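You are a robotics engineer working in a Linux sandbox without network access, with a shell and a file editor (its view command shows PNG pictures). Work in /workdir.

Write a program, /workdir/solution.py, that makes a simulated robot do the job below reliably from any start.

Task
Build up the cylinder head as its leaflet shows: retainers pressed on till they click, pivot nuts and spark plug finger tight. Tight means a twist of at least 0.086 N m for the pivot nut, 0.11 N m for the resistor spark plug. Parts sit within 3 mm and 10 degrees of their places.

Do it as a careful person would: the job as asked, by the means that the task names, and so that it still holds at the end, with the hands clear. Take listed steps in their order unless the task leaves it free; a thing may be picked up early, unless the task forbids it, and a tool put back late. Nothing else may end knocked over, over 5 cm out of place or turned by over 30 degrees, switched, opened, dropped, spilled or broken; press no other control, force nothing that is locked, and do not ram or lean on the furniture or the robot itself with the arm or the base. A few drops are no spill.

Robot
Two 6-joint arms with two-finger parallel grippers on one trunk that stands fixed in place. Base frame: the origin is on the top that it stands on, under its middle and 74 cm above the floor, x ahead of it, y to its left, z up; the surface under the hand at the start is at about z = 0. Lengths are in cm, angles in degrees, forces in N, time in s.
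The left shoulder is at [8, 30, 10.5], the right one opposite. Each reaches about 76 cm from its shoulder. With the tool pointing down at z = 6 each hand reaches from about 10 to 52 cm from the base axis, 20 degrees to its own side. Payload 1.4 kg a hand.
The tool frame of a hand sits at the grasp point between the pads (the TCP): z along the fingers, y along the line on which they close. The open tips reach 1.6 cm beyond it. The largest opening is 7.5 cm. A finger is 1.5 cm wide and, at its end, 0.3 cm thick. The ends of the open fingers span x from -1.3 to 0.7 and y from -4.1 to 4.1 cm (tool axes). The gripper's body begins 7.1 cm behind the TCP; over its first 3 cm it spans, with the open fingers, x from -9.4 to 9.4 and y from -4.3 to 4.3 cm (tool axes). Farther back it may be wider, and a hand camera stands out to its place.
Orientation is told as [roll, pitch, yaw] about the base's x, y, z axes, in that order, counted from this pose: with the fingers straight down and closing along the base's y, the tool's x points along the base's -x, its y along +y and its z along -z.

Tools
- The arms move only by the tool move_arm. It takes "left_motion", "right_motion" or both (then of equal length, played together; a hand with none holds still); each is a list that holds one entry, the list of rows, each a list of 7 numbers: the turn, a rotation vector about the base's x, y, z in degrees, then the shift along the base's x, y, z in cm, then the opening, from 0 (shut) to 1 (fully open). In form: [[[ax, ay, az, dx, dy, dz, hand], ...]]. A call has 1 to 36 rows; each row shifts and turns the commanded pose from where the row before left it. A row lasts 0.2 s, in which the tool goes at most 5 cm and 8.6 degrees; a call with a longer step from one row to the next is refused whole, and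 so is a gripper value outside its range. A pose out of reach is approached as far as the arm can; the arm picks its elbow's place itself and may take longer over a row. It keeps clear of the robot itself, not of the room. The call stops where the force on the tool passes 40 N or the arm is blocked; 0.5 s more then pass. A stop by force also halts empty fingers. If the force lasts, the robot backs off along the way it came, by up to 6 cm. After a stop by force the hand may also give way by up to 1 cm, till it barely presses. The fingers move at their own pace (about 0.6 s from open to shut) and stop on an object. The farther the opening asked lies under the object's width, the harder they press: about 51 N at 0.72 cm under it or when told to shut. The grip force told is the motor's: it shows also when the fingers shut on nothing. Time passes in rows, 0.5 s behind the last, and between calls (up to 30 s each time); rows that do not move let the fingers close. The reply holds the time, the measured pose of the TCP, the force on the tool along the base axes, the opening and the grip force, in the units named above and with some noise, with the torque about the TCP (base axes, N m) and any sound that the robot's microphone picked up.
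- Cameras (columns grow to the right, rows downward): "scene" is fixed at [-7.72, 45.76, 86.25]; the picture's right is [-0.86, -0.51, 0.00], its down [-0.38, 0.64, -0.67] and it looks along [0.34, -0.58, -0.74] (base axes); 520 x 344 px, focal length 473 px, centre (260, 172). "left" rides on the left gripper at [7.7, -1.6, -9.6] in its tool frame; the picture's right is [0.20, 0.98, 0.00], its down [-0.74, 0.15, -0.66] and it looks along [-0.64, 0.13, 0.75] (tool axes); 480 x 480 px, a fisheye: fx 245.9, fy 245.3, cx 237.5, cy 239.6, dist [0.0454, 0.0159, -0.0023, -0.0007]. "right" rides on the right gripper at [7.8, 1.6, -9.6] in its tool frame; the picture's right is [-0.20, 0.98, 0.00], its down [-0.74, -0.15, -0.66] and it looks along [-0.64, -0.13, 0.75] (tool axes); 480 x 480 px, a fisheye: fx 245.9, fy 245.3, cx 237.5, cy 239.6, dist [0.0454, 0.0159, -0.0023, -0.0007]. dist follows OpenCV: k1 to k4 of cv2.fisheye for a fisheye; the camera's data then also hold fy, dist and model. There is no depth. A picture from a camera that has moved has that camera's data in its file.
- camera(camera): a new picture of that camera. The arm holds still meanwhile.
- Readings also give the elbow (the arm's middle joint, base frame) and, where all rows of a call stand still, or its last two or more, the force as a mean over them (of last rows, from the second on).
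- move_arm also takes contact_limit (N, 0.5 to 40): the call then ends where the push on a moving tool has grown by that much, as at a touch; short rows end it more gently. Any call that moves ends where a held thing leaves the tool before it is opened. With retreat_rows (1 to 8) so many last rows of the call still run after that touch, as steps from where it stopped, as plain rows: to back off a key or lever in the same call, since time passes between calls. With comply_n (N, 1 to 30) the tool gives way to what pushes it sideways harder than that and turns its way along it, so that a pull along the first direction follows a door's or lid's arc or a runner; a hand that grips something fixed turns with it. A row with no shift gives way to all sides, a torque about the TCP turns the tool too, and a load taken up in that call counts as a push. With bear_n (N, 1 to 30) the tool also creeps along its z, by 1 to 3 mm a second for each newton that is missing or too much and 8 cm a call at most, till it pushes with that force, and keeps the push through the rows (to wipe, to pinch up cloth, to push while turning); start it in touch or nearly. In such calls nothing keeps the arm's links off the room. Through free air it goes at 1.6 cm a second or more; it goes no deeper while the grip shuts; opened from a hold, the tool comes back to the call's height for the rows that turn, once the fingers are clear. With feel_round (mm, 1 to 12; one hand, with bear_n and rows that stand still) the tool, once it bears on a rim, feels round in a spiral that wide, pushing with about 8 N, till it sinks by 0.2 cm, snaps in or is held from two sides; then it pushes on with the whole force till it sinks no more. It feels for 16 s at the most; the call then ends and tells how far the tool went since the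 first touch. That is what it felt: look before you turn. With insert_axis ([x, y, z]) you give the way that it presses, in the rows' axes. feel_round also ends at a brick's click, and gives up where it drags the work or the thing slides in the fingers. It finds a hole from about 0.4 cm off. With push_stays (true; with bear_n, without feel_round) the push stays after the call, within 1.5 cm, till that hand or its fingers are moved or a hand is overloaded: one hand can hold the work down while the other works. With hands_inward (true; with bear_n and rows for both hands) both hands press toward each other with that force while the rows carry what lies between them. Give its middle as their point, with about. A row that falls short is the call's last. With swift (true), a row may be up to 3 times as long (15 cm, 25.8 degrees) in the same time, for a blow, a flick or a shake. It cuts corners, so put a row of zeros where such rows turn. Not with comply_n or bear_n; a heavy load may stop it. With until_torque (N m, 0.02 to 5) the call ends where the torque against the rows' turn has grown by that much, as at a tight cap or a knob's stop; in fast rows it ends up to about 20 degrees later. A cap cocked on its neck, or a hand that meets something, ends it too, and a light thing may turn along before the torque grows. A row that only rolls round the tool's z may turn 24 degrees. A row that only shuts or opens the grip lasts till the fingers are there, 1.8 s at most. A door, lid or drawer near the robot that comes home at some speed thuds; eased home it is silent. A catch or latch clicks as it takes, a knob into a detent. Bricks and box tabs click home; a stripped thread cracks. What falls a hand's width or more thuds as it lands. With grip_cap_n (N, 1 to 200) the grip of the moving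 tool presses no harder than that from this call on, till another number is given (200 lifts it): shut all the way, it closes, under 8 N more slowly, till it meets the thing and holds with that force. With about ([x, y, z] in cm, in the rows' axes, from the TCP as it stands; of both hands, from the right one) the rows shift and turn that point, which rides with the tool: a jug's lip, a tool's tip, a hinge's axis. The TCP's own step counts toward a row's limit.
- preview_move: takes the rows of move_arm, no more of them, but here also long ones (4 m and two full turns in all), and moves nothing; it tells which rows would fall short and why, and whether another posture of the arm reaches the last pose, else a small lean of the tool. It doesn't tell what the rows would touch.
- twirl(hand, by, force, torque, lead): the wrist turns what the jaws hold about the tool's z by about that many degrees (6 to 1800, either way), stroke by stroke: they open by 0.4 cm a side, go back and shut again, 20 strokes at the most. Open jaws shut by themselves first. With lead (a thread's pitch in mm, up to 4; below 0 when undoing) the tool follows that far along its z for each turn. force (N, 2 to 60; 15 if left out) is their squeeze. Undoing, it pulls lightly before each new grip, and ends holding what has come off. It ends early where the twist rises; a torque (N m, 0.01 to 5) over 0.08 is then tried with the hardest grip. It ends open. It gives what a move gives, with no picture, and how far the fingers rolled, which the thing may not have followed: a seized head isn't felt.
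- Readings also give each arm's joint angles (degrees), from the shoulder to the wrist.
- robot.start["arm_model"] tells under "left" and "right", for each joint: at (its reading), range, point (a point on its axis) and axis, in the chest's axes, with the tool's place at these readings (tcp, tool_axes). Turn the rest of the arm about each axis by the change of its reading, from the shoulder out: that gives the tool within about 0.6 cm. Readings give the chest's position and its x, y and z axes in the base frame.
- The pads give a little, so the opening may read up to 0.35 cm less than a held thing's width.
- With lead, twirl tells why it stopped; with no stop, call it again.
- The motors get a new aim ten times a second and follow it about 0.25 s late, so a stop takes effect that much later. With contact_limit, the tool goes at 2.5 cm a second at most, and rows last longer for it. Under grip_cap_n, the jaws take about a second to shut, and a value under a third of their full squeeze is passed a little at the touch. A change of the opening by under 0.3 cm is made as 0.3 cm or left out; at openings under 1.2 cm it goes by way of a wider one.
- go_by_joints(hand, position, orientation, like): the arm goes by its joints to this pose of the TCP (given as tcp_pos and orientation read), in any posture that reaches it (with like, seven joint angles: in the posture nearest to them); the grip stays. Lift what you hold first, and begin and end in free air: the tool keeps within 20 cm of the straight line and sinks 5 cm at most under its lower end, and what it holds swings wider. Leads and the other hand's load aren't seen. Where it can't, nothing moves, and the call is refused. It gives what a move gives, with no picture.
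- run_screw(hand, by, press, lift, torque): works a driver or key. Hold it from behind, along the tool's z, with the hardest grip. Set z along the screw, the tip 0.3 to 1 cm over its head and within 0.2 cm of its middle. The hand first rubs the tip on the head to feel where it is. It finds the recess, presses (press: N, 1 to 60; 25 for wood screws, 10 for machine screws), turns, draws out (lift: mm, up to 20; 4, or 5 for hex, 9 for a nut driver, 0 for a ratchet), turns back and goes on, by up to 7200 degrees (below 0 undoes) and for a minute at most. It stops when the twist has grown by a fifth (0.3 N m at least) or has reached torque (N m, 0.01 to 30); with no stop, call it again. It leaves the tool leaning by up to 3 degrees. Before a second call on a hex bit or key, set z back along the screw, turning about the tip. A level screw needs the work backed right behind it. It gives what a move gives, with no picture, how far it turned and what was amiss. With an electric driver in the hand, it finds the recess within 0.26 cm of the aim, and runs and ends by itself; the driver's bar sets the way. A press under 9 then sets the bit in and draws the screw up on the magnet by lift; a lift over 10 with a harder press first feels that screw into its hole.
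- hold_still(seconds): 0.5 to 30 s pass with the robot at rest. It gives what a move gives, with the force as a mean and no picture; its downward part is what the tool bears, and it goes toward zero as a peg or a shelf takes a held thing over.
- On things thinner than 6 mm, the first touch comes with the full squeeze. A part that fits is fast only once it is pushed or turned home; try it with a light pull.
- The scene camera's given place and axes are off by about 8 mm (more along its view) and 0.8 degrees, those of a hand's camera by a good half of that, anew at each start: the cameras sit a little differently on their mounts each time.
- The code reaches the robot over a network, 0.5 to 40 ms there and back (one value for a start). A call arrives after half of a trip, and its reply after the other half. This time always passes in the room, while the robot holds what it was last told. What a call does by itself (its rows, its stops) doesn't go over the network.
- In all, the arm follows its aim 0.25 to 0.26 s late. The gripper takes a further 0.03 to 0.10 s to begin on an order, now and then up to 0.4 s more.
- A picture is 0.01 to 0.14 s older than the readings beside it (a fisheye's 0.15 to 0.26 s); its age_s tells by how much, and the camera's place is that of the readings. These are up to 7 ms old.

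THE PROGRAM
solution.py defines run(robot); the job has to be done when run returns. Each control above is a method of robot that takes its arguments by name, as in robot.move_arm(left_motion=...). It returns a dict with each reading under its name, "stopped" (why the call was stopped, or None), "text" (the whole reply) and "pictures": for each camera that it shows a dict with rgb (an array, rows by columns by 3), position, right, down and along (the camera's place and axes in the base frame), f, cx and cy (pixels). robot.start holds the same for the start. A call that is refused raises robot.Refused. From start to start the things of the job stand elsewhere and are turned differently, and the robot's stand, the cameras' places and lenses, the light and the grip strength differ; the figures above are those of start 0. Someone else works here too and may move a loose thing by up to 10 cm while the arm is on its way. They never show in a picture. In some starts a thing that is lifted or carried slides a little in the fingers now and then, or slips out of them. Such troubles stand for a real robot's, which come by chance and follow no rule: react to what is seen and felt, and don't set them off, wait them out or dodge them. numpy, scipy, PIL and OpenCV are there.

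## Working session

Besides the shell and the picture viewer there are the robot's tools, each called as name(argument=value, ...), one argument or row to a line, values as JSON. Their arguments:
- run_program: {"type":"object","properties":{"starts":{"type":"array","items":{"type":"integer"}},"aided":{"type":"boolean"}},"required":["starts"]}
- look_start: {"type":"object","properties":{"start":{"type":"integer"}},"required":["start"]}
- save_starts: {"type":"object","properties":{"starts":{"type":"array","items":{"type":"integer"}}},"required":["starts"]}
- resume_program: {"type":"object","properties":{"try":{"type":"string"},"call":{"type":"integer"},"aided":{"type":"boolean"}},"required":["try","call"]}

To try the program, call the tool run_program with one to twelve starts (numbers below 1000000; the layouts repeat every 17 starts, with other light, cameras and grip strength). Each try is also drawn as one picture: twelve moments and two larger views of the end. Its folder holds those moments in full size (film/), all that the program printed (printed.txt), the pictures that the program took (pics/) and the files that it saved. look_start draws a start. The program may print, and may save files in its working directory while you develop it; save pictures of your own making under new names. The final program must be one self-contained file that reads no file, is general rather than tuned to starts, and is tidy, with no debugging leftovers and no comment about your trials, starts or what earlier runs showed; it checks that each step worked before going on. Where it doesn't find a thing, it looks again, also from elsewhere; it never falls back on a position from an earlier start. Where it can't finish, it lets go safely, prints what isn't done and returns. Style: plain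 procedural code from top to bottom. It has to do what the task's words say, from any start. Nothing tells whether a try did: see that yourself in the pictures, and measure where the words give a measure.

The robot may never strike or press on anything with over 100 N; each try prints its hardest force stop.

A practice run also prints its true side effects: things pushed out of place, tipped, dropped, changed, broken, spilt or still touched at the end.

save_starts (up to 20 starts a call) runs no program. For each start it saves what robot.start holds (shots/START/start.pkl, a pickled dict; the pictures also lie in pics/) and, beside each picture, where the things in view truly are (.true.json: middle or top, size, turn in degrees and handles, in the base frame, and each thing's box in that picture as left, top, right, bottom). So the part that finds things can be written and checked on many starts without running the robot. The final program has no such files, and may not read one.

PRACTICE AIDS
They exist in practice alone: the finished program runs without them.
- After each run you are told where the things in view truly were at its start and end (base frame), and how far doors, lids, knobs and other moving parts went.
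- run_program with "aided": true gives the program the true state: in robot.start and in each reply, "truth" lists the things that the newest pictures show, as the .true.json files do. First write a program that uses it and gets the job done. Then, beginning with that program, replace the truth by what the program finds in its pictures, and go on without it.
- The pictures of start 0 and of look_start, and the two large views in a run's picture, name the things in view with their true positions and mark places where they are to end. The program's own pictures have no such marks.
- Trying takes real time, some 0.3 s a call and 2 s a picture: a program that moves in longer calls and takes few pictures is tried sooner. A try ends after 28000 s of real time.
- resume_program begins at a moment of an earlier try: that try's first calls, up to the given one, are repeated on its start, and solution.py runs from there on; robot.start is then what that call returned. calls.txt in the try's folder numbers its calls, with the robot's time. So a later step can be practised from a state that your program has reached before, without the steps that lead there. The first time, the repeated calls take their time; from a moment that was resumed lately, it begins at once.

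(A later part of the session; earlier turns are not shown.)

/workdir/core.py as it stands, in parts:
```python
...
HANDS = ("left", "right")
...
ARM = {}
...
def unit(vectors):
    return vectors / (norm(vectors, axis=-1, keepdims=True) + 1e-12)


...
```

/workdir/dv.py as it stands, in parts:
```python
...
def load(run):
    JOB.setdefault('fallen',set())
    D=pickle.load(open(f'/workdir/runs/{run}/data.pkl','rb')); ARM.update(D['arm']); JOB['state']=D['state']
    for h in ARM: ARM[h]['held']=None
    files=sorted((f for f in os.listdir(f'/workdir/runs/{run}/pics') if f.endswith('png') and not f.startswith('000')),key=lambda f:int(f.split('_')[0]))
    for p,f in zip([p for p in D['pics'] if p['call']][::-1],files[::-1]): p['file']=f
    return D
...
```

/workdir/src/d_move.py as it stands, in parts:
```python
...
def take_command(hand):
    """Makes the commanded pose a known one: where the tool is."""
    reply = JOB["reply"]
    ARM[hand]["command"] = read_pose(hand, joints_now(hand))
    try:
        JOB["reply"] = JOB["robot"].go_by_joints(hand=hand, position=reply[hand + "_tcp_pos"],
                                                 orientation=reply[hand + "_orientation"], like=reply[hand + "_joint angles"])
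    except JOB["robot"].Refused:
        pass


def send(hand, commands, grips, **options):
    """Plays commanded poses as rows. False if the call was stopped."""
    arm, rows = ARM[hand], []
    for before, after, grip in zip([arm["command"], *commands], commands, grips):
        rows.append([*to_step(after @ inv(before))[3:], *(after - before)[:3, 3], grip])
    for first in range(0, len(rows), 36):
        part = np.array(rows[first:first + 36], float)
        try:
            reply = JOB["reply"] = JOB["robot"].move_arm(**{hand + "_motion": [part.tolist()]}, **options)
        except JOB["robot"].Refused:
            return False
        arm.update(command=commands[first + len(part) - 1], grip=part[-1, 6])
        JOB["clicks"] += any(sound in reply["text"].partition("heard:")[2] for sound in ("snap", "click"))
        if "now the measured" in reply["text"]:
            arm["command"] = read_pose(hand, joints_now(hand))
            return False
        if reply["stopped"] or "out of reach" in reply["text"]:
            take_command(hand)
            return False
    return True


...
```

```bash
cd /workdir && cat > t_wig.py <<'E'
from dv import *
import glob
rows=[]
for run in sorted(glob.glob('runs/034_*')):
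    run=run.split('/')[1]; D=load(run); R=[r for r in D['replies'] if r[1]=='move_arm']
    steps=[(int(l.split('call ')[1].split()[0]),l.split()[3]) for l in open(f'runs/{run}/log.txt') if l.startswith('===')]
    for k,(c,n,st,r,cmd) in enumerate(R):
        if st.endswith('wiggle') and not R[k-1][2].endswith('wiggle'):
            h=max(HANDS,key=lambda h:norm(np.subtract(R[k-2][3][h+'_tcp_pos'],R[k-1][3][h+'_tcp_pos'])))
            b=np.array(R[k-1][3][h+'_tcp_pos']); a=np.array(r[h+'_tcp_pos']); C=cmd[h][:3,3]
            u=unit(b[:2]-ARM[h]['base']); M=np.array([[u[0],u[1],0],[-u[1],u[0],0],[0,0,1]])
            kind=[s for s in steps if s[0]<c][-1][1]
            if kind not in('nut','plug'): print(run[9:],c,kind,h[0],f"r{norm(b[:2]-ARM[h]['base']):.0f}",'cmd-act',M@(C-b),'moved',M@(a-b))
E
python t_wig.py | head -70
```

```text
27 150 spring l r39 cmd-act [ 0.12 -0.21 -0.46] moved [-0.05 -0.12 -0.06]
30 190 spring l r33 cmd-act [-0.04 -0.19 -0.77] moved [0.03 0.04 0.  ]
30 732 rocker r r43 cmd-act [-0.13 -0.07  0.04] moved [-0.02 -0.02 -0.01]
36 553 rocker r r49 cmd-act [ 0.03 -0.47  0.13] moved [ 0.15 -0.66  0.43]
36 573 rocker r r49 cmd-act [-0.02 -0.5   0.02] moved [ 0.22 -0.63  0.43]
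36 594 rocker r r49 cmd-act [-0.07 -0.5   0.01] moved [ 0.14 -0.57  0.44]
39 307 retainer r r37 cmd-act [ 0.17 -0.17 -0.41] moved [ 0.01  0.19 -0.5 ]
39 366 retainer l r42 cmd-act [ 0.04 -0.13 -0.42] moved [-0.11  0.07 -0.82]
39 633 rocker r r42 cmd-act [ 0.17 -0.15 -0.13] moved [ 0.03  0.17 -0.15]
42 106 guide l r47 cmd-act [ 0.09 -0.12 -0.03] moved [ 0.06 -0.06 -0.02]
42 132 guide l r47 cmd-act [ 0.11 -0.25  0.02] moved [0.1  0.   0.01]
42 152 guide l r46 cmd-act [ 0.26 -0.28  0.07] moved [0.18 0.   0.04]
42 236 spring r r37 cmd-act [-0.09 -0.09 -0.67] moved [-0.05 -0.05  0.03]
42 255 spring r r37 cmd-act [ 0.02 -0.13 -0.67] moved [ 0.05 -0.12 -0.01]
42 404 retainer l r42 cmd-act [ 0.3  -0.64 -0.58] moved [-0.    0.01 -0.73]
42 626 rocker r r42 cmd-act [ 0.25  0.04 -0.  ] moved [ 0.4  -0.46  0.17]
42 649 rocker r r42 cmd-act [ 0.28  0.06 -0.02] moved [ 0.4  -0.48  0.15]
43 289 retainer l r43 cmd-act [ 0.09 -0.46 -0.28] moved [-0.05  0.04 -0.57]
43 439 rocker r r40 cmd-act [-0.16 -0.99 -0.29] moved [-0.01  0.12 -0.18]
44 84 guide l r41 cmd-act [ 0.33 -0.16 -0.28] moved [0.3  0.05 0.  ]
44 153 spring l r39 cmd-act [ 0.11 -0.27 -0.8 ] moved [ 0.25 -0.02  0.05]
44 187 spring l r39 cmd-act [ 0.02 -0.18 -0.44] moved [ 0.22 -0.09  0.01]
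44 389 retainer l r39 cmd-act [-0.14 -0.05 -0.63] moved [-0.06  0.04 -0.82]
44 425 retainer l r39 cmd-act [-0.13 -0.06 -0.62] moved [-0.07  0.09 -0.97]
44 451 retainer l r39 cmd-act [-0.09 -0.18 -0.84] moved [ 0.    0.07 -1.  ]
44 472 retainer l r39 cmd-act [-0.15 -0.11 -0.76] moved [-0.07  0.11 -0.93]
44 524 retainer l r36 cmd-act [-0.1  -0.17 -0.59] moved [-0.04  0.   -0.77]
45 96 guide l r41 cmd-act [ 0.13 -0.31 -0.32] moved [0.08 0.01 0.  ]
45 127 guide l r41 cmd-act [ 0.02 -0.29 -0.47] moved [ 0.09  0.08 -0.01]
45 151 guide l r41 cmd-act [ 0.02 -0.39 -0.61] moved [0.04 0.06 0.  ]
45 375 retainer l r36 cmd-act [-0.   -0.71 -0.69] moved [ 0.02  0.05 -0.8 ]
45 540 rocker r r39 cmd-act [-0.33 -0.39  0.06] moved [-0.02  0.07 -0.32]
45 587 rocker l r38 cmd-act [-0.23 -0.62 -0.9 ] moved [ 0.16 -0.05  0.03]
46 508 spring l r50 cmd-act [-0.19 -0.31 -1.53] moved [ 0.    0.14 -0.65]
46 606 retainer r r33 cmd-act [ 0.09 -0.28 -1.16] moved [-0.03  0.08 -0.97]
46 637 retainer r r33 cmd-act [-0.02 -0.39 -0.96] moved [-0.16  0.11 -0.75]
```

```bash
cd /workdir; ls; wc -l src/*; cat build.sh; cat solution.py
```

```text
__pycache__
ba.py
ba_fing.pkl
ba_fing.py
ba_head.pkl
ba_head.py
ba_parts.py
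bb.py
build.sh
cal1.pkl
cal1.py
cal2.py
ck
core.py
crop.py
dev.py
dv.py
dv_old.py
dv_old2.py
e1.py
e2.py
e3.py
e4.py
e5.py
e6.py
e7.py
ed.py
first.py
hand3.pkl
kin.py
lg.sh
models.py
mont.py
p.py
p1.txt
p2.txt
pics
pr.sh
probe2.pkl
pv.py
rp.py
runs
sfm0.pkl
sfm0.py
shots
show.py
solution.py
springs.pkl
src
src_029
src_030
src_031
src_032
src_034
src_old
start0
sv.py
t1.py
t10.py
t11.py
t12.py
t13.py
t14.py
t15.py
t16.py
t17.py
t2.py
t3.py
t4.py
t5.py
t6.py
t7.py
t8.py
t9.py
t_blue.py
t_body.py
t_ck.py
t_coil.py
t_col.py
t_gate.py
t_hand.py
t_hand2.py
t_hand3.py
t_hand4.py
t_head.py
t_head2.py
t_lag.py
t_leaf.py
t_lean.py
t_level.py
t_odd.sh
t_part.py
t_plan.py
t_probe.py
t_probe2.py
t_probe3.py
t_probe4.py
t_rim.py
t_seat.py
t_seen.py
t_spot.py
t_spring.py
t_spring2.py
t_spring3.py
t_spring4.py
t_spring5.py
t_tight.py
t_watch.py
t_wig.py
v
vis.py
zoom.py
   191 src/a_base.py
   212 src/b_shapes.py
   283 src/c_see.py
   212 src/d_move.py
   218 src/e_find.py
   170 src/e_survey.py
   177 src/f_plan.py
   224 src/g_handle.py
   304 src/h_fit.py
  1991 total
#!/bin/bash
cd /workdir && cat src/[a-z]_*.py > core.py
import sys; sys.path.insert(0,'/workdir')
from dv import run
```

```bash
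cd /workdir; cat src/h_fit.py
```

```text
# ---------------------------------------------------------------- fitting parts on the head

def watch(hand, thing, across, drops):
    """Sets a hand's camera to look at a part on or over the head, across the line of sight of a hand's camera.

    The other arm may then sink by each of the drops.
    """
    target = np.maximum(place_of(thing)[:3, 3] - [0, 0, 1], [-np.inf, -np.inf, DECK + 1])
    sight, room = unit(target - (tool_now(across) @ ARM[across]["mount"])[:3, 3]), room_for(hand, drops=drops)
    postures = viewpoints(hand, target, 17, 30, 10000, (0, 65))
    rays = target - (true_pose(hand, postures) @ ARM[hand]["mount"])[:, :3, 3]
    merits = norm(np.cross(sight, unit(rays)), axis=1) ** 2 / norm(rays, axis=1) * (abs(unit(rays)[:, 2] + 0.5) < 0.25)
    offers = []
    for merit, posture in sorted(zip(merits, postures), key=lambda offer: -offer[0]):
        if merit > 0 and len(offers) < 30 and gap_at(hand, posture, room, FULL_OPENING) > 2:
            view = view_from(hand, posture)
            back, screens = inv(camera_of(view)), screens_in(view, [thing, *things_of("head")])
            shares = [shown_share(view, seen["shape"], back @ place_of(seen), screens) for seen in (thing, *things_of("head"))]
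            offers.append((merit * shares[0] * shares[1], posture))
    for _, posture in sorted(offers, key=lambda offer: -offer[0])[:4]:
        if travel(hand, true_pose(hand, posture), FULL_OPENING) and see_head(look(hand), learn=True):
            return True
    return False


def look_at_head(hand, watched, thing):
    """A view by a hand, and the further views that fit takes: that of the other hand if it watches."""
    own = look(hand)
    see_head(own)
    if not watched:
        return own, []
    side = look(other_than(hand))
    link = inv(camera_of(side)) @ ARM[side["hand"]]["head"] @ inv(ARM[hand]["head"]) @ camera_of(own)
    return own, [(side, link, screens_in(side, [thing]))]


def locate(hand, watched):
    """The held part's pose on the head, as the cameras show it."""
    see_in_hand(*look_at_head(hand, watched, ARM[hand]["held"]))
    return held_on_head(hand)


def see_seated(hand, thing, watched):
    """The share of its edges that a part shows at its place on the head; zero if it is off that place."""
    own, others = look_at_head(hand, watched, thing)
    seat, form = inv(camera_of(own)) @ ARM[hand]["head"] @ thing["on_head"], thing.get("detail", thing["shape"])
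    pose, score, _ = fit(own, form, seat, within(0.15, 0.15, 0.3, 3, 3, 10), screens_in(own, [thing]), (3, 2, 1, 0.6), gap=1.5, others=others)
    offset = to_step(inv(seat) @ pose)
    return score * (norm(offset[:2]) < 0.6 and -0.7 < offset[2] < 0.35)


def seated(hand, thing, watched, likely):
    """Whether a part is at its place on the head, as seen from here or from elsewhere. An unlikely one has to show well twice."""
    scores = [0, see_seated(hand, thing, watched)]
    for attempt in range(4):
        if (max(scores) if likely else sorted(scores)[-2] - 0.05) > PARTS[thing["kind"]]["shows"]:
            return True
        park(other_than(hand))
        if attempt < 3 and watch(hand, thing, hand, (0,)):
            scores.append(see_seated(hand, thing, False))
    return False


def held_on_head(hand):
    return inv(ARM[hand]["head"]) @ place_of(ARM[hand]["held"])


def tool_for(hand, seat, height):
    """The tool's pose that has the held part straight over its seat at a height."""
    return ARM[hand]["head"] @ at(z=height - seat[2, 3]) @ seat @ inv(ARM[hand]["held"]["in_hand"])


def align(hand, seat, height, watched):
    """Brings the held part straight over its seat at a height."""
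    for attempt in range(6):
        seen = locate(hand, watched)
        if attempt and norm((seen - seat)[:2, 3]) < 0.06 + 0.015 * attempt and abs(seen[2, 3] - height) < 0.3 and norm(seen[:2, 2]) < 0.03:
            return
        if holds(hand):
            settle(hand, tool_for(hand, seat, height), ARM[hand]["held"]["in_hand"][:3, 3], 0.07)


def wiggle(hand, radius):
    """Circles the commanded pose round where it is."""
    command, steps = ARM[hand]["command"], np.linspace(0, 1, 33)
    radii = 0.3 + (radius - 0.3) * steps
    commands = [*(at(radii * np.cos(6 * np.pi * steps), radii * np.sin(6 * np.pi * steps)) @ command), command, command]
    send(hand, commands, [ARM[hand]["grip"]] * len(commands))


def pass_gates(hand, seat, watched):
    """Lowers the aligned part past each height at which it may catch, wiggling it where it does. True once it is down."""
    part, height = PARTS[ARM[hand]["held"]["kind"]], held_on_head(hand)[2, 3]
    for gate in part["gates"]:
        if not lower(hand, height - (gate - 0.9)):
            return False
        height = gate - 0.9
        for radius in (0.7 * ("tight" in part), 0.7, 0.9):
            if radius:
                wiggle(hand, radius)
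            seen = locate(hand, watched)
            if not holds(hand) or norm((seen - seat)[:2, 3]) > 0.6 or norm(seen[:2, 2]) > 0.2:
                return False
            if seen[2, 3] < gate - (0.45 if "tight" in part and radius < 0.9 else 0.28):
                break
        else:
            return False
    return True


def choose_seat(hand, place):
    """The pose on the head in which a hand best fits the part that it holds, or None if it reaches none."""
    thing, room = ARM[hand]["held"], room_for(hand, drops=())
    part, seats = PARTS[thing["kind"]], seats_at(thing["kind"], place)
    tools, rises = head_pose() @ seats @ inv(thing["in_hand"]), (0, part["gates"][0] - part["seat"] + 1.5)
    costs = [cost + min(crowding(hand, tool, rises, room, opening_for(thing["width"])), 50) if cost < np.inf else cost
             for cost, tool in zip(strain(hand, tools, rises), tools)]
    return seats[np.argmin(costs)] if min(costs) < np.inf else None


def insert(hand, seat):
    """Lowers the held part onto its seat and lets it go. False if it doesn't get there: it is then lifted off again, or lost."""
    arm, thing = ARM[hand], ARM[hand]["held"]
    hover, arm["head"] = PARTS[thing["kind"]]["gates"][0] + 0.55, head_pose()
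    way = hover + 1 - seat[2, 3]
    park(other_than(hand))
    if not travel(hand, tool_for(hand, seat, hover + 1)) or not holds(hand):
        return False
    see_head(look(hand), learn=True)
    watched = watch(other_than(hand), thing, hand, (-3, 0, way / 2, way))
    for _ in range(3):
        align(hand, seat, hover, watched)
        down = holds(hand) and pass_gates(hand, seat, watched)
        if holds(hand) and not down:
            slide(hand, at(z=hover + 1 - held_on_head(hand)[2, 3]) @ tool_now(hand), 0.5)
        if down or not holds(hand):
            rising = max(hover - held_on_head(hand)[2, 3], 2.5)
            thing["on_head"] = at(z=-2.8) @ seat if thing["kind"] == "rod" else seat
            let_go(hand, rising)
            if seated(hand, thing, watched, down):
                return True
            lose(thing, middle_of(thing), fallen=True)
            break
        if strain(hand, tool_for(hand, seat, seat[2, 3]), (0, way)) == np.inf:
            break
    return False


def pressing_turns(hand, place):
    """The turns of the tool over a retainer, the point of the fingertips that presses in each, and what each costs."""
    turns = downward(*np.mgrid[0:360:15, 10:31:5].reshape(2, -1))
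    tip, room = np.array([0.6, 0, 1.46]), room_for(hand, drops=())
    room = cKDTree(room.data[norm(carry(inv(head_pose()), room.data)[:, :2] - place, axis=1) > 1.3])
    tools = head_pose() @ at(*place, 11.6) @ turns @ at(*-tip)
    costs = [cost + crowding(hand, tool, (0, 3), room, 1.15) + 0.005 * norm(to_step(inv(tool_now(hand)) @ tool)[3:]) if cost < np.inf else cost
             for cost, tool in zip(strain(hand, tools, (0, 4)), tools)]
    return turns, tip, np.array(costs)


def press(hand, place):
    """Presses a retainer home with the fingertips on both sides of the valve's stem. True once it clicks."""
    arm, (turns, tip, costs), clicks = ARM[hand], pressing_turns(hand, place), JOB["clicks"]

    def tips_at(height):
        return arm["head"] @ at(*place, height) @ turn @ at(*-tip)

    for _ in range(6):
        turn = turns[costs.argmin()]
        costs += 0.5 * (norm(turns - turn, axis=(1, 2)) < 0.7)
        if not travel(hand, tips_at(14.5), 1.15):
            park(other_than(hand))
            continue
        slide(hand, tips_at(13))
        see_head(look(hand))
        settle(hand, tips_at(13), tip, 0.06)
        lower(hand, 1.2)
        start, joints = read_joints(hand, arm["command"]), joints_now(hand)
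        lever = carry(read_pose(hand, joints + 0.01 * np.eye(6)), [tip])[:, 0, 2] - carry(read_pose(hand, joints), [tip])[0, 2]
        for force in (5, 10, 15, 20, 25, 30, 34, 38):
            command = read_pose(hand, start - force * np.degrees(lever) / STIFFNESS)
            if not send(hand, between(arm["command"], command, 4), [arm["grip"]] * 4) or JOB["clicks"] > clicks:
                break
        send(hand, between(arm["command"], read_pose(hand, start), 8), [arm["grip"]] * 8)
        slide(hand, tips_at(15.5))
        if JOB["clicks"] > clicks:
            return True
        park(other_than(hand))
    return False


def turning_pose(thing, yaw, lean, height=0.0):
    """The tool's pose on the head that has the pads so high above the hexagon of a nut or the plug."""
    return at(*thing["on_head"][:3, 3]) @ at(z=PARTS[thing["kind"]]["hexagon"] + height) @ downward(yaw, lean) @ at(z=-1.15)


def clearing_height(thing):
    """How high above its hexagon the pads are clear of a part."""
    return thing["shape"]["corners"][:, 2].max() - PARTS[thing["kind"]]["hexagon"] + 1.5


def choose_turn(hand, thing):
    """The cost, the lean, and the yaws from which and by which a hand can best turn a hexagon, stroke by stroke."""
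    yaws, drop = np.arange(180, -180, -10), thing["on_head"][2, 3] - PARTS[thing["kind"]]["tight"]
    opening, room, offers = opening_for(thing["width"]), room_for(hand, [thing], drops=()), []
    for lean in range(5, 41, 5):
        tools = head_pose() @ turning_pose(thing, yaws, lean, -drop)
        costs = np.array([cost + crowding(hand, tool, (0, drop), room, opening) if cost < np.inf else cost
                          for cost, tool in zip(strain(hand, tools, (0, drop + clearing_height(thing))), tools)])
        for first, span in product(range(len(yaws)), (60, 120)):
            offers.append((np.roll(costs, -first)[:span // 10 + 1].max() + 2 * (span < 120), lean, yaws[first], span))
    return min(offers)


def screw(hand, thing, lean, first, span):
    """Turns a nut or the plug till it twice in a row resists more than its twist. True once it does."""
    arm, part, opening = ARM[hand], PARTS[thing["kind"]], opening_for(thing["width"])

    def tool_at(yaw, height):
        return arm["head"] @ turning_pose(thing, yaw, lean, height)

    clear, arm["head"] = clearing_height(thing), head_pose()
    park(other_than(hand))
    if not travel(hand, tool_at(first, clear), opening):
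        return False
    see_head(look(hand), learn=True)
    settle(hand, tool_at(first, 0.95))
    lower(hand, 1)
    resisted = tight = False
    for _ in range(11 * 360 // span):
        set_grip(hand, 0, 3, grip_cap_n=part["force"])
        if width_now(hand) < 0.7 * thing["width"]:
            break
        turns = np.linspace(0, span, 19)[1:]
        follow(hand, joints_for(hand, tool_at(first - turns, -0.35)), until_torque=part["twist"])
        turned = to_step(tool_at(first, 0) @ inv(tool_now(hand)))[5]
        tight, resisted = resisted and bool(JOB["reply"]["stopped"]) and turned < 85, bool(JOB["reply"]["stopped"])
        thing["on_head"] = at(z=max(-PITCH * turned / 360, part["tight"] - thing["on_head"][2, 3])) @ thing["on_head"]
        set_grip(hand, opening, 1)
        if tight:
            break
        follow(hand, joints_for(hand, tool_at(first - np.linspace(turned, 0, int(abs(turned) / 7.5) + 2)[1:], -0.05)))
    set_grip(hand, opening, 1)
    rise(hand, clear)
    return tight


def tighten(thing):
    """Screws a nut or the plug down, in another way each time that fails. True once it is tight and seen to be down."""
    for _ in range(5):
        cost, lean, first, span, hand = min((*choose_turn(hand, thing), hand) for hand in HANDS)
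        if cost == np.inf:
            return False
        if screw(hand, thing, lean, first, span):
            thing["on_head"] = at(z=PARTS[thing["kind"]]["tight"] - thing["on_head"][2, 3]) @ thing["on_head"]
            if seated(hand, thing, False, True):
                return True
        shun(hand, head_pose() @ turning_pose(thing, first - span / 2, lean))
    return False


def fit_part(kind, place):
    """One step of the leaflet. True once it is done."""
    for hand in HANDS:
        ARM[hand]["shunned"] = []
    for attempt in range(10):
        hand = fetch(kind, place)
        if hand is None:
            return False
        thing, seat = ARM[hand]["held"], choose_seat(hand, place)
        if seat is not None and insert(hand, seat):
            if press(hand, place) if kind == "retainer" else "tight" not in PARTS[kind] or tighten(thing):
                return True
            if seated(hand, thing, False, False):
                return False
            lose(thing, middle_of(thing), fallen=True)
        elif seat is not None and holds(hand):
            shun(hand, head_pose() @ seat @ inv(thing["in_hand"]))
        if attempt % 2 or seat is None or not holds(hand):
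            empty_hand(hand)
    return False


def find_all():
    """Finds the head, the stand and the loose parts. False if the head or the stand isn't found."""
    views = find_head()
    if not views or not find_stand(views):
        return False
    survey(PARTS, head_pose()[:3, 3], views)
    return True


def run(robot):
    steps = [(kind, place) for kind, part in PARTS.items() for place in part["places"]]
    begin(robot)
    if find_all():
        while steps and fit_part(*steps[0]):
            steps.pop(0)
    for hand in HANDS:
        empty_hand(hand)
        park(hand)
    if steps:
        print("Not done:", ", ".join(PARTS[kind]["name"] for kind, _ in steps))
```

```bash
cd /workdir; cat src/a_base.py src/d_move.py
```

```text
"""Builds up the cylinder head as its leaflet shows.

Lengths are in cm and angles in degrees. A pose is a 4 x 4 matrix.
"""
from functools import lru_cache
from itertools import product

import cv2
import numpy as np
from numpy.linalg import inv, norm
from scipy.spatial import ConvexHull, cKDTree

HANDS = ("left", "right")
JOB = {}
ARM = {}
THINGS = []


# ---------------------------------------------------------------- poses

def at(x=0.0, y=0.0, z=0.0):
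    pose = np.tile(np.eye(4), np.broadcast(x, y, z).shape + (1, 1))
    pose[..., 0, 3], pose[..., 1, 3], pose[..., 2, 3] = x, y, z
    return pose


def about(axis, angle):
    i, j = (axis + 1) % 3, (axis + 2) % 3
    cos, sin = np.cos(np.radians(angle)), np.sin(np.radians(angle))
    pose = np.tile(np.eye(4), np.shape(angle) + (1, 1))
    pose[..., i, i], pose[..., i, j], pose[..., j, i], pose[..., j, j] = cos, -sin, sin, cos
    return pose


def rx(angle):
    return about(0, angle)


def ry(angle):
    return about(1, angle)


def rz(angle):
    return about(2, angle)


def from_step(step):
    """The pose of a shift and a rotation vector."""
    pose = at(*step[:3])
    pose[:3, :3] = cv2.Rodrigues(np.radians(step[3:]))[0]
    return pose


def to_step(pose):
    return np.r_[pose[:3, 3], np.degrees(cv2.Rodrigues(pose[:3, :3].copy())[0][:, 0])]


def from_axes(position, axes):
    u, _, v = np.linalg.svd(np.array(axes, float).T)
    pose = at(*position)
    pose[:3, :3] = u @ v
    return pose


def carry(pose, points):
    return np.asarray(points) @ pose[..., :3, :3].swapaxes(-1, -2) + pose[..., None, :3, 3]


def unit(vectors):
    return vectors / (norm(vectors, axis=-1, keepdims=True) + 1e-12)


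def thinned(points, gap):
    return points[np.unique((points / gap).round(), axis=0, return_index=True)[1]]


def between(start, end, count):
    """Poses along the straight way from start (left out) to end."""
    step = to_step(inv(start) @ end)
    return np.array([start @ from_step(step * k / count) for k in range(1, count + 1)])


def downward(yaw, lean=0.0):
    """Fingers down and leaning away from the camera's side by lean, the whole turned by yaw."""
    return rz(yaw) @ ry(180 - np.asarray(lean))


# ---------------------------------------------------------------- the arms' geometry

def learn_arm(hand, start):
    """Reduces the arm's model to a base, three links in a plane and a wrist."""
    model, used = start["arm_model"][hand], [0, 1, 3, 4, 5, 6]
    chest = np.array(start["chest position"])
    points, axes = np.array(model["point"])[used] + chest, unit(np.array(model["axis"])[used])
    tool = from_axes(model["tcp"] + chest, model["tool_axes"])
    wrist = points[4] + axes[4] * np.linalg.lstsq(np.c_[axes[4], -axes[5]], points[5] - points[4], rcond=None)[0][0]
    outward = unit(np.array([axes[1, 1], -axes[1, 0]]))
    plane = np.array([[(p[:2] - points[0, :2]) @ outward, p[2]] for p in (*points[1:4], wrist)])
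    arm = ARM[hand] = dict(base=points[0, :2], shoulder=plane[0], links=norm(np.diff(plane, axis=0), axis=1),
                           tip=at(*carry(inv(tool), [wrist])[0] * -1), grip=1.0, held=None, shunned=[])
    sign = np.sign([axes[0, 2], 1, 1, 1, axes[4] @ np.r_[outward, 0], axes[5] @ tool[:3, 2]])
    limits = read_joints(hand, tool)[:, None] + sign[:, None] * (np.array(model["range"]) - np.c_[model["at"]])[used]
    arm["limits"] = np.sort(limits, axis=1)


def read_pose(hand, joints):
    """The tool's pose as the robot reckons it from its joints."""
    arm, joints = ARM[hand], np.asarray(joints)
    slopes = np.cumsum(joints[..., 1:4], axis=-1)
    out = arm["shoulder"][0] + np.sin(np.radians(slopes)) @ arm["links"]
    up = arm["shoulder"][1] + np.cos(np.radians(slopes)) @ arm["links"]
    return (at(*arm["base"]) @ rz(joints[..., 0]) @ at(out, 0, up) @ ry(slopes[..., 2])
            @ rx(-joints[..., 4]) @ rz(joints[..., 5]) @ arm["tip"])


def read_joints(hand, pose):
    """The inverse of read_pose; not a number where the pose is too far."""
    arm = ARM[hand]
    wrist = at(*-arm["base"]) @ pose @ inv(arm["tip"])
    yaw = np.arctan2(wrist[..., 1, 3], wrist[..., 0, 3])
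    wrist = rz(-np.degrees(yaw)) @ wrist
    slope = np.arctan2(wrist[..., 0, 2], wrist[..., 2, 2]) % (2 * np.pi)
    level = ry(-np.degrees(slope)) @ wrist
    upper, fore, last = arm["links"]
    out = wrist[..., 0, 3] - last * np.sin(slope) - arm["shoulder"][0]
    up = wrist[..., 2, 3] - last * np.cos(slope) - arm["shoulder"][1]
    cos = (out ** 2 + up ** 2 - upper ** 2 - fore ** 2) / (2 * upper * fore)
    elbow = np.arccos(np.where(abs(cos) < 1, cos, np.nan))
    shoulder = np.arctan2(out, up) - np.arctan2(fore * np.sin(elbow), upper + fore * np.cos(elbow))
    return np.degrees(np.stack([yaw, shoulder, elbow, slope - shoulder - elbow, np.arcsin(wrist[..., 1, 2].clip(-1, 1)),
                                np.arctan2(-level[..., 0, 1], level[..., 0, 0])], axis=-1))


def errors_of(hand, state):
    """An arm's joint offsets, base error and tool error in the calibration's state."""
    own = state[18 * HANDS.index(hand):]
    base = at(*ARM[hand]["base"])
    return own[:6], base @ from_step(own[6:12]) @ inv(base), from_step(own[12:18])


def true_pose(hand, joints, state=None):
    offsets, base, tool = errors_of(hand, JOB["state"] if state is None else state)
    return base @ read_pose(hand, joints + offsets) @ tool


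def joints_for(hand, pose):
    offsets, base, tool = errors_of(hand, JOB["state"])
    return read_joints(hand, inv(base) @ pose @ inv(tool)) - offsets


def leeway(hand, joints):
    """How far the joints are from the nearest of their limits."""
    limits = ARM[hand]["limits"]
    return np.nan_to_num(np.minimum(joints - limits[:, 0], limits[:, 1] - joints).min(axis=-1), nan=-99)


def within_limits(hand, joints):
    return np.clip(joints, ARM[hand]["limits"][:, 0] + 0.2, ARM[hand]["limits"][:, 1] - 0.2)


def other_than(hand):
    return HANDS[hand == "left"]


def joints_now(hand):
    roll, pitch, yaw = JOB["reply"][hand + "_orientation"]
    return read_joints(hand, at(*JOB["reply"][hand + "_tcp_pos"]) @ rz(yaw) @ ry(pitch) @ rx(roll) @ ry(180))


def tool_now(hand):
    return true_pose(hand, joints_now(hand))


def width_now(hand):
    return JOB["reply"][hand + "_grip_width"]


def head_pose(state=None):
    x, y, yaw = (JOB["state"] if state is None else state)[36:]
    return at(x, y) @ rz(yaw)


def calibrate(misfit, weight):
    """Takes one more measurement into the estimate of both arms' errors and the head's place."""
    before, state = JOB["state"], JOB["state"].copy()
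    for _ in range(3):
        now = misfit(state)
        slope = np.array([misfit(state + 1e-3 * e) - now for e in np.eye(len(state))]).T * 1e3
        known = JOB["known"] + slope.T @ weight @ slope
        state = state - np.linalg.solve(known, slope.T @ weight @ now + JOB["known"] @ (state - before))
    JOB.update(state=state, known=known)


# ---------------------------------------------------------------- moving

FRICTION = np.array([0.35, 0.55, 0.6, 0.45, 0.45, 0.38])
STIFFNESS = np.array([1.4, 1.4, 1.4, 0.17, 0.17, 0.17])  # N m a degree
FULL_OPENING = 7.5
CAMERA_BOX = shape([(carry(at(7.8, 0, -9.65) @ ry(-41), block(-1.9, 1.9, -3.5, 3.5, -3.4, 0.3)), UNSEEN, UNSEEN),
                    (block(0, 7, -2.5, 2.5, -13, -9.5), UNSEEN, UNSEEN)])


def take_command(hand):
    """Makes the commanded pose a known one: where the tool is."""
    reply = JOB["reply"]
    ARM[hand]["command"] = read_pose(hand, joints_now(hand))
    try:
        JOB["reply"] = JOB["robot"].go_by_joints(hand=hand, position=reply[hand + "_tcp_pos"],
                                                 orientation=reply[hand + "_orientation"], like=reply[hand + "_joint angles"])
    except JOB["robot"].Refused:
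        pass


def send(hand, commands, grips, **options):
    """Plays commanded poses as rows. False if the call was stopped."""
    arm, rows = ARM[hand], []
    for before, after, grip in zip([arm["command"], *commands], commands, grips):
        rows.append([*to_step(after @ inv(before))[3:], *(after - before)[:3, 3], grip])
    for first in range(0, len(rows), 36):
        part = np.array(rows[first:first + 36], float)
        try:
            reply = JOB["reply"] = JOB["robot"].move_arm(**{hand + "_motion": [part.tolist()]}, **options)
        except JOB["robot"].Refused:
            return False
        arm.update(command=commands[first + len(part) - 1], grip=part[-1, 6])
        JOB["clicks"] += any(sound in reply["text"].partition("heard:")[2] for sound in ("snap", "click"))
        if "now the measured" in reply["text"]:
            arm["command"] = read_pose(hand, joints_now(hand))
            return False
        if reply["stopped"] or "out of reach" in reply["text"]:
            take_command(hand)
            return False
    return True


def commands_for(hand, path):
    """Commanded poses that lead the joints along a path in spite of their friction."""
    arm, commands = ARM[hand], []
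    before = joints_now(hand)
    lag = ((read_joints(hand, arm["command"]) - before) / FRICTION).clip(-1, 1)
    last = arm["command"]
    for joints in path:
        lag = (lag + (joints - before) / 0.2).clip(-1, 1)
        command, before = read_pose(hand, within_limits(hand, joints + FRICTION * lag)), joints
        step = to_step(inv(last) @ command)
        commands += list(between(last, command, int(max(norm(step[:3]) / 4.8, norm(step[3:]) / 8.4)) + 1))
        last = command
    return commands


def follow(hand, path, grip=None, **options):
    commands = commands_for(hand, path)
    return send(hand, commands + commands[-1:], [ARM[hand]["grip"] if grip is None else grip] * (len(commands) + 1), **options)


def slide(hand, pose, step=1.0, **options):
    """Takes the tool to a pose along a straight line."""
    way = to_step(inv(tool_now(hand)) @ pose)
    path = joints_for(hand, between(tool_now(hand), pose, int(max(norm(way[:3]) / step, norm(way[3:]) / 6)) + 1))
    reached = np.cumprod(leeway(hand, path) > -3) > 0
    return reached.any() and follow(hand, path[reached], **options) and reached.all()


def lower(hand, depth):
    """Takes the commanded pose straight down, so that the tool keeps the line on which it has settled."""
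    command = true_pose(hand, read_joints(hand, ARM[hand]["command"]))
    path = joints_for(hand, at(z=-np.r_[np.linspace(0, depth, int(abs(depth) / 0.35) + 2)[1:], depth]) @ command)
    path = within_limits(hand, path[np.cumprod(leeway(hand, path) > -3) > 0])
    return send(hand, read_pose(hand, path), [ARM[hand]["grip"]] * len(path))


def rise(hand, height):
    """Lifts the tool straight up, and takes the other arm away if that is in its way."""
    goal = at(z=height) @ tool_now(hand)
    for _ in range(3):
        slide(hand, goal)
        if (goal - tool_now(hand))[2, 3] < 0.8:
            return
        park(other_than(hand))


def set_grip(hand, width, rows=1, **options):
    send(hand, [ARM[hand]["command"]] * (rows + 1), [np.clip(width / FULL_OPENING, 0, 1)] * (rows + 1), **options)


def sweep(hand, start, end):
    """The joints along the straight way between two postures, a third of a fast row apart."""
    poses = read_pose(hand, np.linspace(start, end, 9))
    steps = np.array([to_step(step) for step in inv(poses[:-1]) @ poses[1:]])
    count = 8 * max(norm(steps[:, :3], axis=1).max() / 1.2, norm(steps[:, 3:], axis=1).max() / 2.5)
    return np.linspace(start, end, int(count) + 2)[1:]


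def arm_balls(hand, joints):
    """Centres of balls of 4 cm radius that cover an arm's links down to the wrist, and the motor that stands out there."""
    arm = ARM[hand]
    slopes = np.radians(np.cumsum(joints[..., 1:4], axis=-1))
    links = np.stack([np.sin(slopes), np.cos(slopes)], axis=-1) * arm["links"][:, None]
    shares = np.array([np.clip(t - np.arange(3), 0, 1) for t in np.r_[np.arange(0, 2.01, 0.125), 2.5, 3]])
    flat = arm["shoulder"] + shares @ links
    motor = flat[..., -1:, :] + unit(links[..., 2:, :]) @ [[-1.2, 7], [-7, -1.2]]
    flat = np.concatenate([flat, motor], axis=-2)
    return carry(at(*arm["base"]) @ rz(joints[..., 0]), np.insert(flat, 1, 0, axis=-1))


def arm_dots(hand):
    """Points all round an arm, as far from it as the robot keeps its other arm."""
    dots = [ball + ring(5, z, corners=8) for ball in arm_balls(hand, joints_now(hand)) for z in (-3, 3)]
    dots += [carry(tool_now(hand), form["dots"]) for form in (hand_shape(round(width_now(hand), 1)), CAMERA_BOX)]
    dots = thinned(np.concatenate(dots), 2)
    return thinned(np.concatenate([dots + shift for shift in (*ring(3.5, 0, corners=6), (0, 0, -3.5), (0, 0, 0), (0, 0, 3.5))]), 1.5)


def room_for(hand, skip=(), drops=(0,)):
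    """Points on all that this hand has to keep clear of, with the other arm lowered by each of the drops."""
    dots = [carry(place_of(thing), thing["shape"]["dots"]) for thing in things_but([ARM[hand]["held"], *skip])]
    return cKDTree(np.concatenate(dots + [arm_dots(other_than(hand)) - [0, 0, drop] for drop in drops]))


def forms_in_hand(hand, width):
    """The shapes that ride with the tool, with their poses in it."""
    thing = ARM[hand]["held"]
    return [(hand_shape(round(width, 1)), np.eye(4)), (CAMERA_BOX, np.eye(4))] + ([(thing["shape"], thing["in_hand"])] if thing else [])


def gap_at(hand, joints, room, width, loaded=True):
    """The gap between the room and the arm, with its load or without, up to 3 cm."""
    tool, gap = true_pose(hand, joints), min(3, room.query(arm_balls(hand, joints)[7:])[0].min() - 4.5)
    for form, offset in forms_in_hand(hand, width)[:2 + loaded]:
        near = room.data[room.query_ball_point(carry(tool @ offset, [form["middle"]])[0], form["radius"] + 3)]
        near = carry(inv(tool @ offset), near)
        near = near[((near > form["corners"].min(axis=0) - 3) & (near < form["corners"].max(axis=0) + 3)).all(axis=1)]
        gap = distances_to(form, near).min(initial=gap)
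    return gap


def height_at(hand, joints, width):
    """How high the lowest point of the hand and its load is."""
    corners = np.concatenate([carry(offset, form["corners"]) for form, offset in forms_in_hand(hand, width)])
    return carry(true_pose(hand, joints), corners)[..., 2].min(axis=-1)


def travel(hand, pose, width=None):
    """Takes the tool to a pose through free air, slowly where it is narrow. False if there is no way."""
    start, end, room = joints_now(hand), joints_for(hand, pose), room_for(hand)
    if leeway(hand, end) < 0.5:
        return False
    opening, ends = max(width_now(hand), width or 0), np.array([start, end])
    end_gaps = np.array([[gap_at(hand, joints, room, opening) for joints in ends], height_at(hand, ends, opening) - JOB["floor"]])

    def free(path):
        away = norm(true_pose(hand, path)[:, None, :3, 3] - true_pose(hand, ends)[:, :3, 3], axis=2)
        gaps, heights = np.minimum(1.5, (end_gaps[:, None] - 0.2 + 0.12 * (away - 6).clip(0)).min(axis=2))
        return ((height_at(hand, path, opening) > heights + JOB["floor"]).all()
                and all(gap_at(hand, path[k], room, opening) > gaps[k] for k in np.argsort(np.arange(len(path)) % 5)))

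    routes = [[]] if free(sweep(hand, start, end)) else []
    vias = start + (end - start) * JOB["random"].uniform(-0.1, 1.1, (200, 1))
    vias += JOB["random"].normal([0, -12, -8, -8, 0, 0], [14, 14, 14, 14, 8, 10], vias.shape)
    lifted = [joints_for(hand, at(z=height) @ tool @ ry(-lean)) for tool in (tool_now(hand), pose)
              for height, lean in ((3, 0), (6, 0), (10, 0), (7, 10), (12, 15))]
    onward, back = [], []
    for via in sorted((via for via in (*lifted, *vias) if leeway(hand, via) > 2), key=lambda via: norm(via - start) + norm(end - via)):
        if routes or not free(via[None]):
            continue
        reached, leads = free(sweep(hand, start, via)), free(sweep(hand, via, end))
        if reached and leads:
            routes = [[via]]
        elif reached:
            routes = [[via, other] for other in back[:4] if free(sweep(hand, via, other))]
            onward.append(via)
        elif leads:
            routes = [[other, via] for other in onward[:4] if free(sweep(hand, other, via))]
            back.append(via)
    if not routes:
        return False
    postures, path = [start, *routes[0], end], []
    for first, last in zip(postures, postures[1:]):
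        path += [joints for k, joints in enumerate(sweep(hand, first, last)[:-1]) if k % 3 == 2 or gap_at(hand, joints, room, opening) < 2.5]
        path += [last]
    return follow(hand, path, None if width is None else width / FULL_OPENING)


def park(hand):
    """Takes an arm out of the way, to its own side."""
    for bearing in (50, 70, 25):
        pose = at(*ARM[hand]["base"]) @ rz(bearing if hand == "left" else -bearing) @ at(24, 0, 24) @ downward(0, 25)
        if norm((pose - tool_now(hand))[:3, 3]) < 5 or travel(hand, pose):
            return


def settle(hand, pose, point=(0, 0, 0), tolerance=0.08, tries=5):
    """Brings a point that rides with the tool to where it is at this pose. The joints stick, so each try backs off first."""
    aim = goal = joints_for(hand, pose)
    rising = np.nan_to_num(joints_for(hand, at(z=0.5) @ pose) - goal)
    back = np.array([1.0, *np.clip(3 * rising[1:4], -3, 3), 1.6, 1.6])
    for attempt in range(tries):
        miss = (carry(pose, [point]) - carry(tool_now(hand), [point]))[0]
        if norm(miss * [1, 1, 0.4]) < tolerance or leeway(hand, goal) < -1:
            break
        if not follow(hand, [aim + back * share for share in (0.5, 1, 1, 0.75, 0.5, 0.25, 0)]):
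            break
        aim = goal + (aim - goal + (goal - joints_now(hand)) * (0.8 if attempt == 0 else 0.5)).clip(-2, 2)
```

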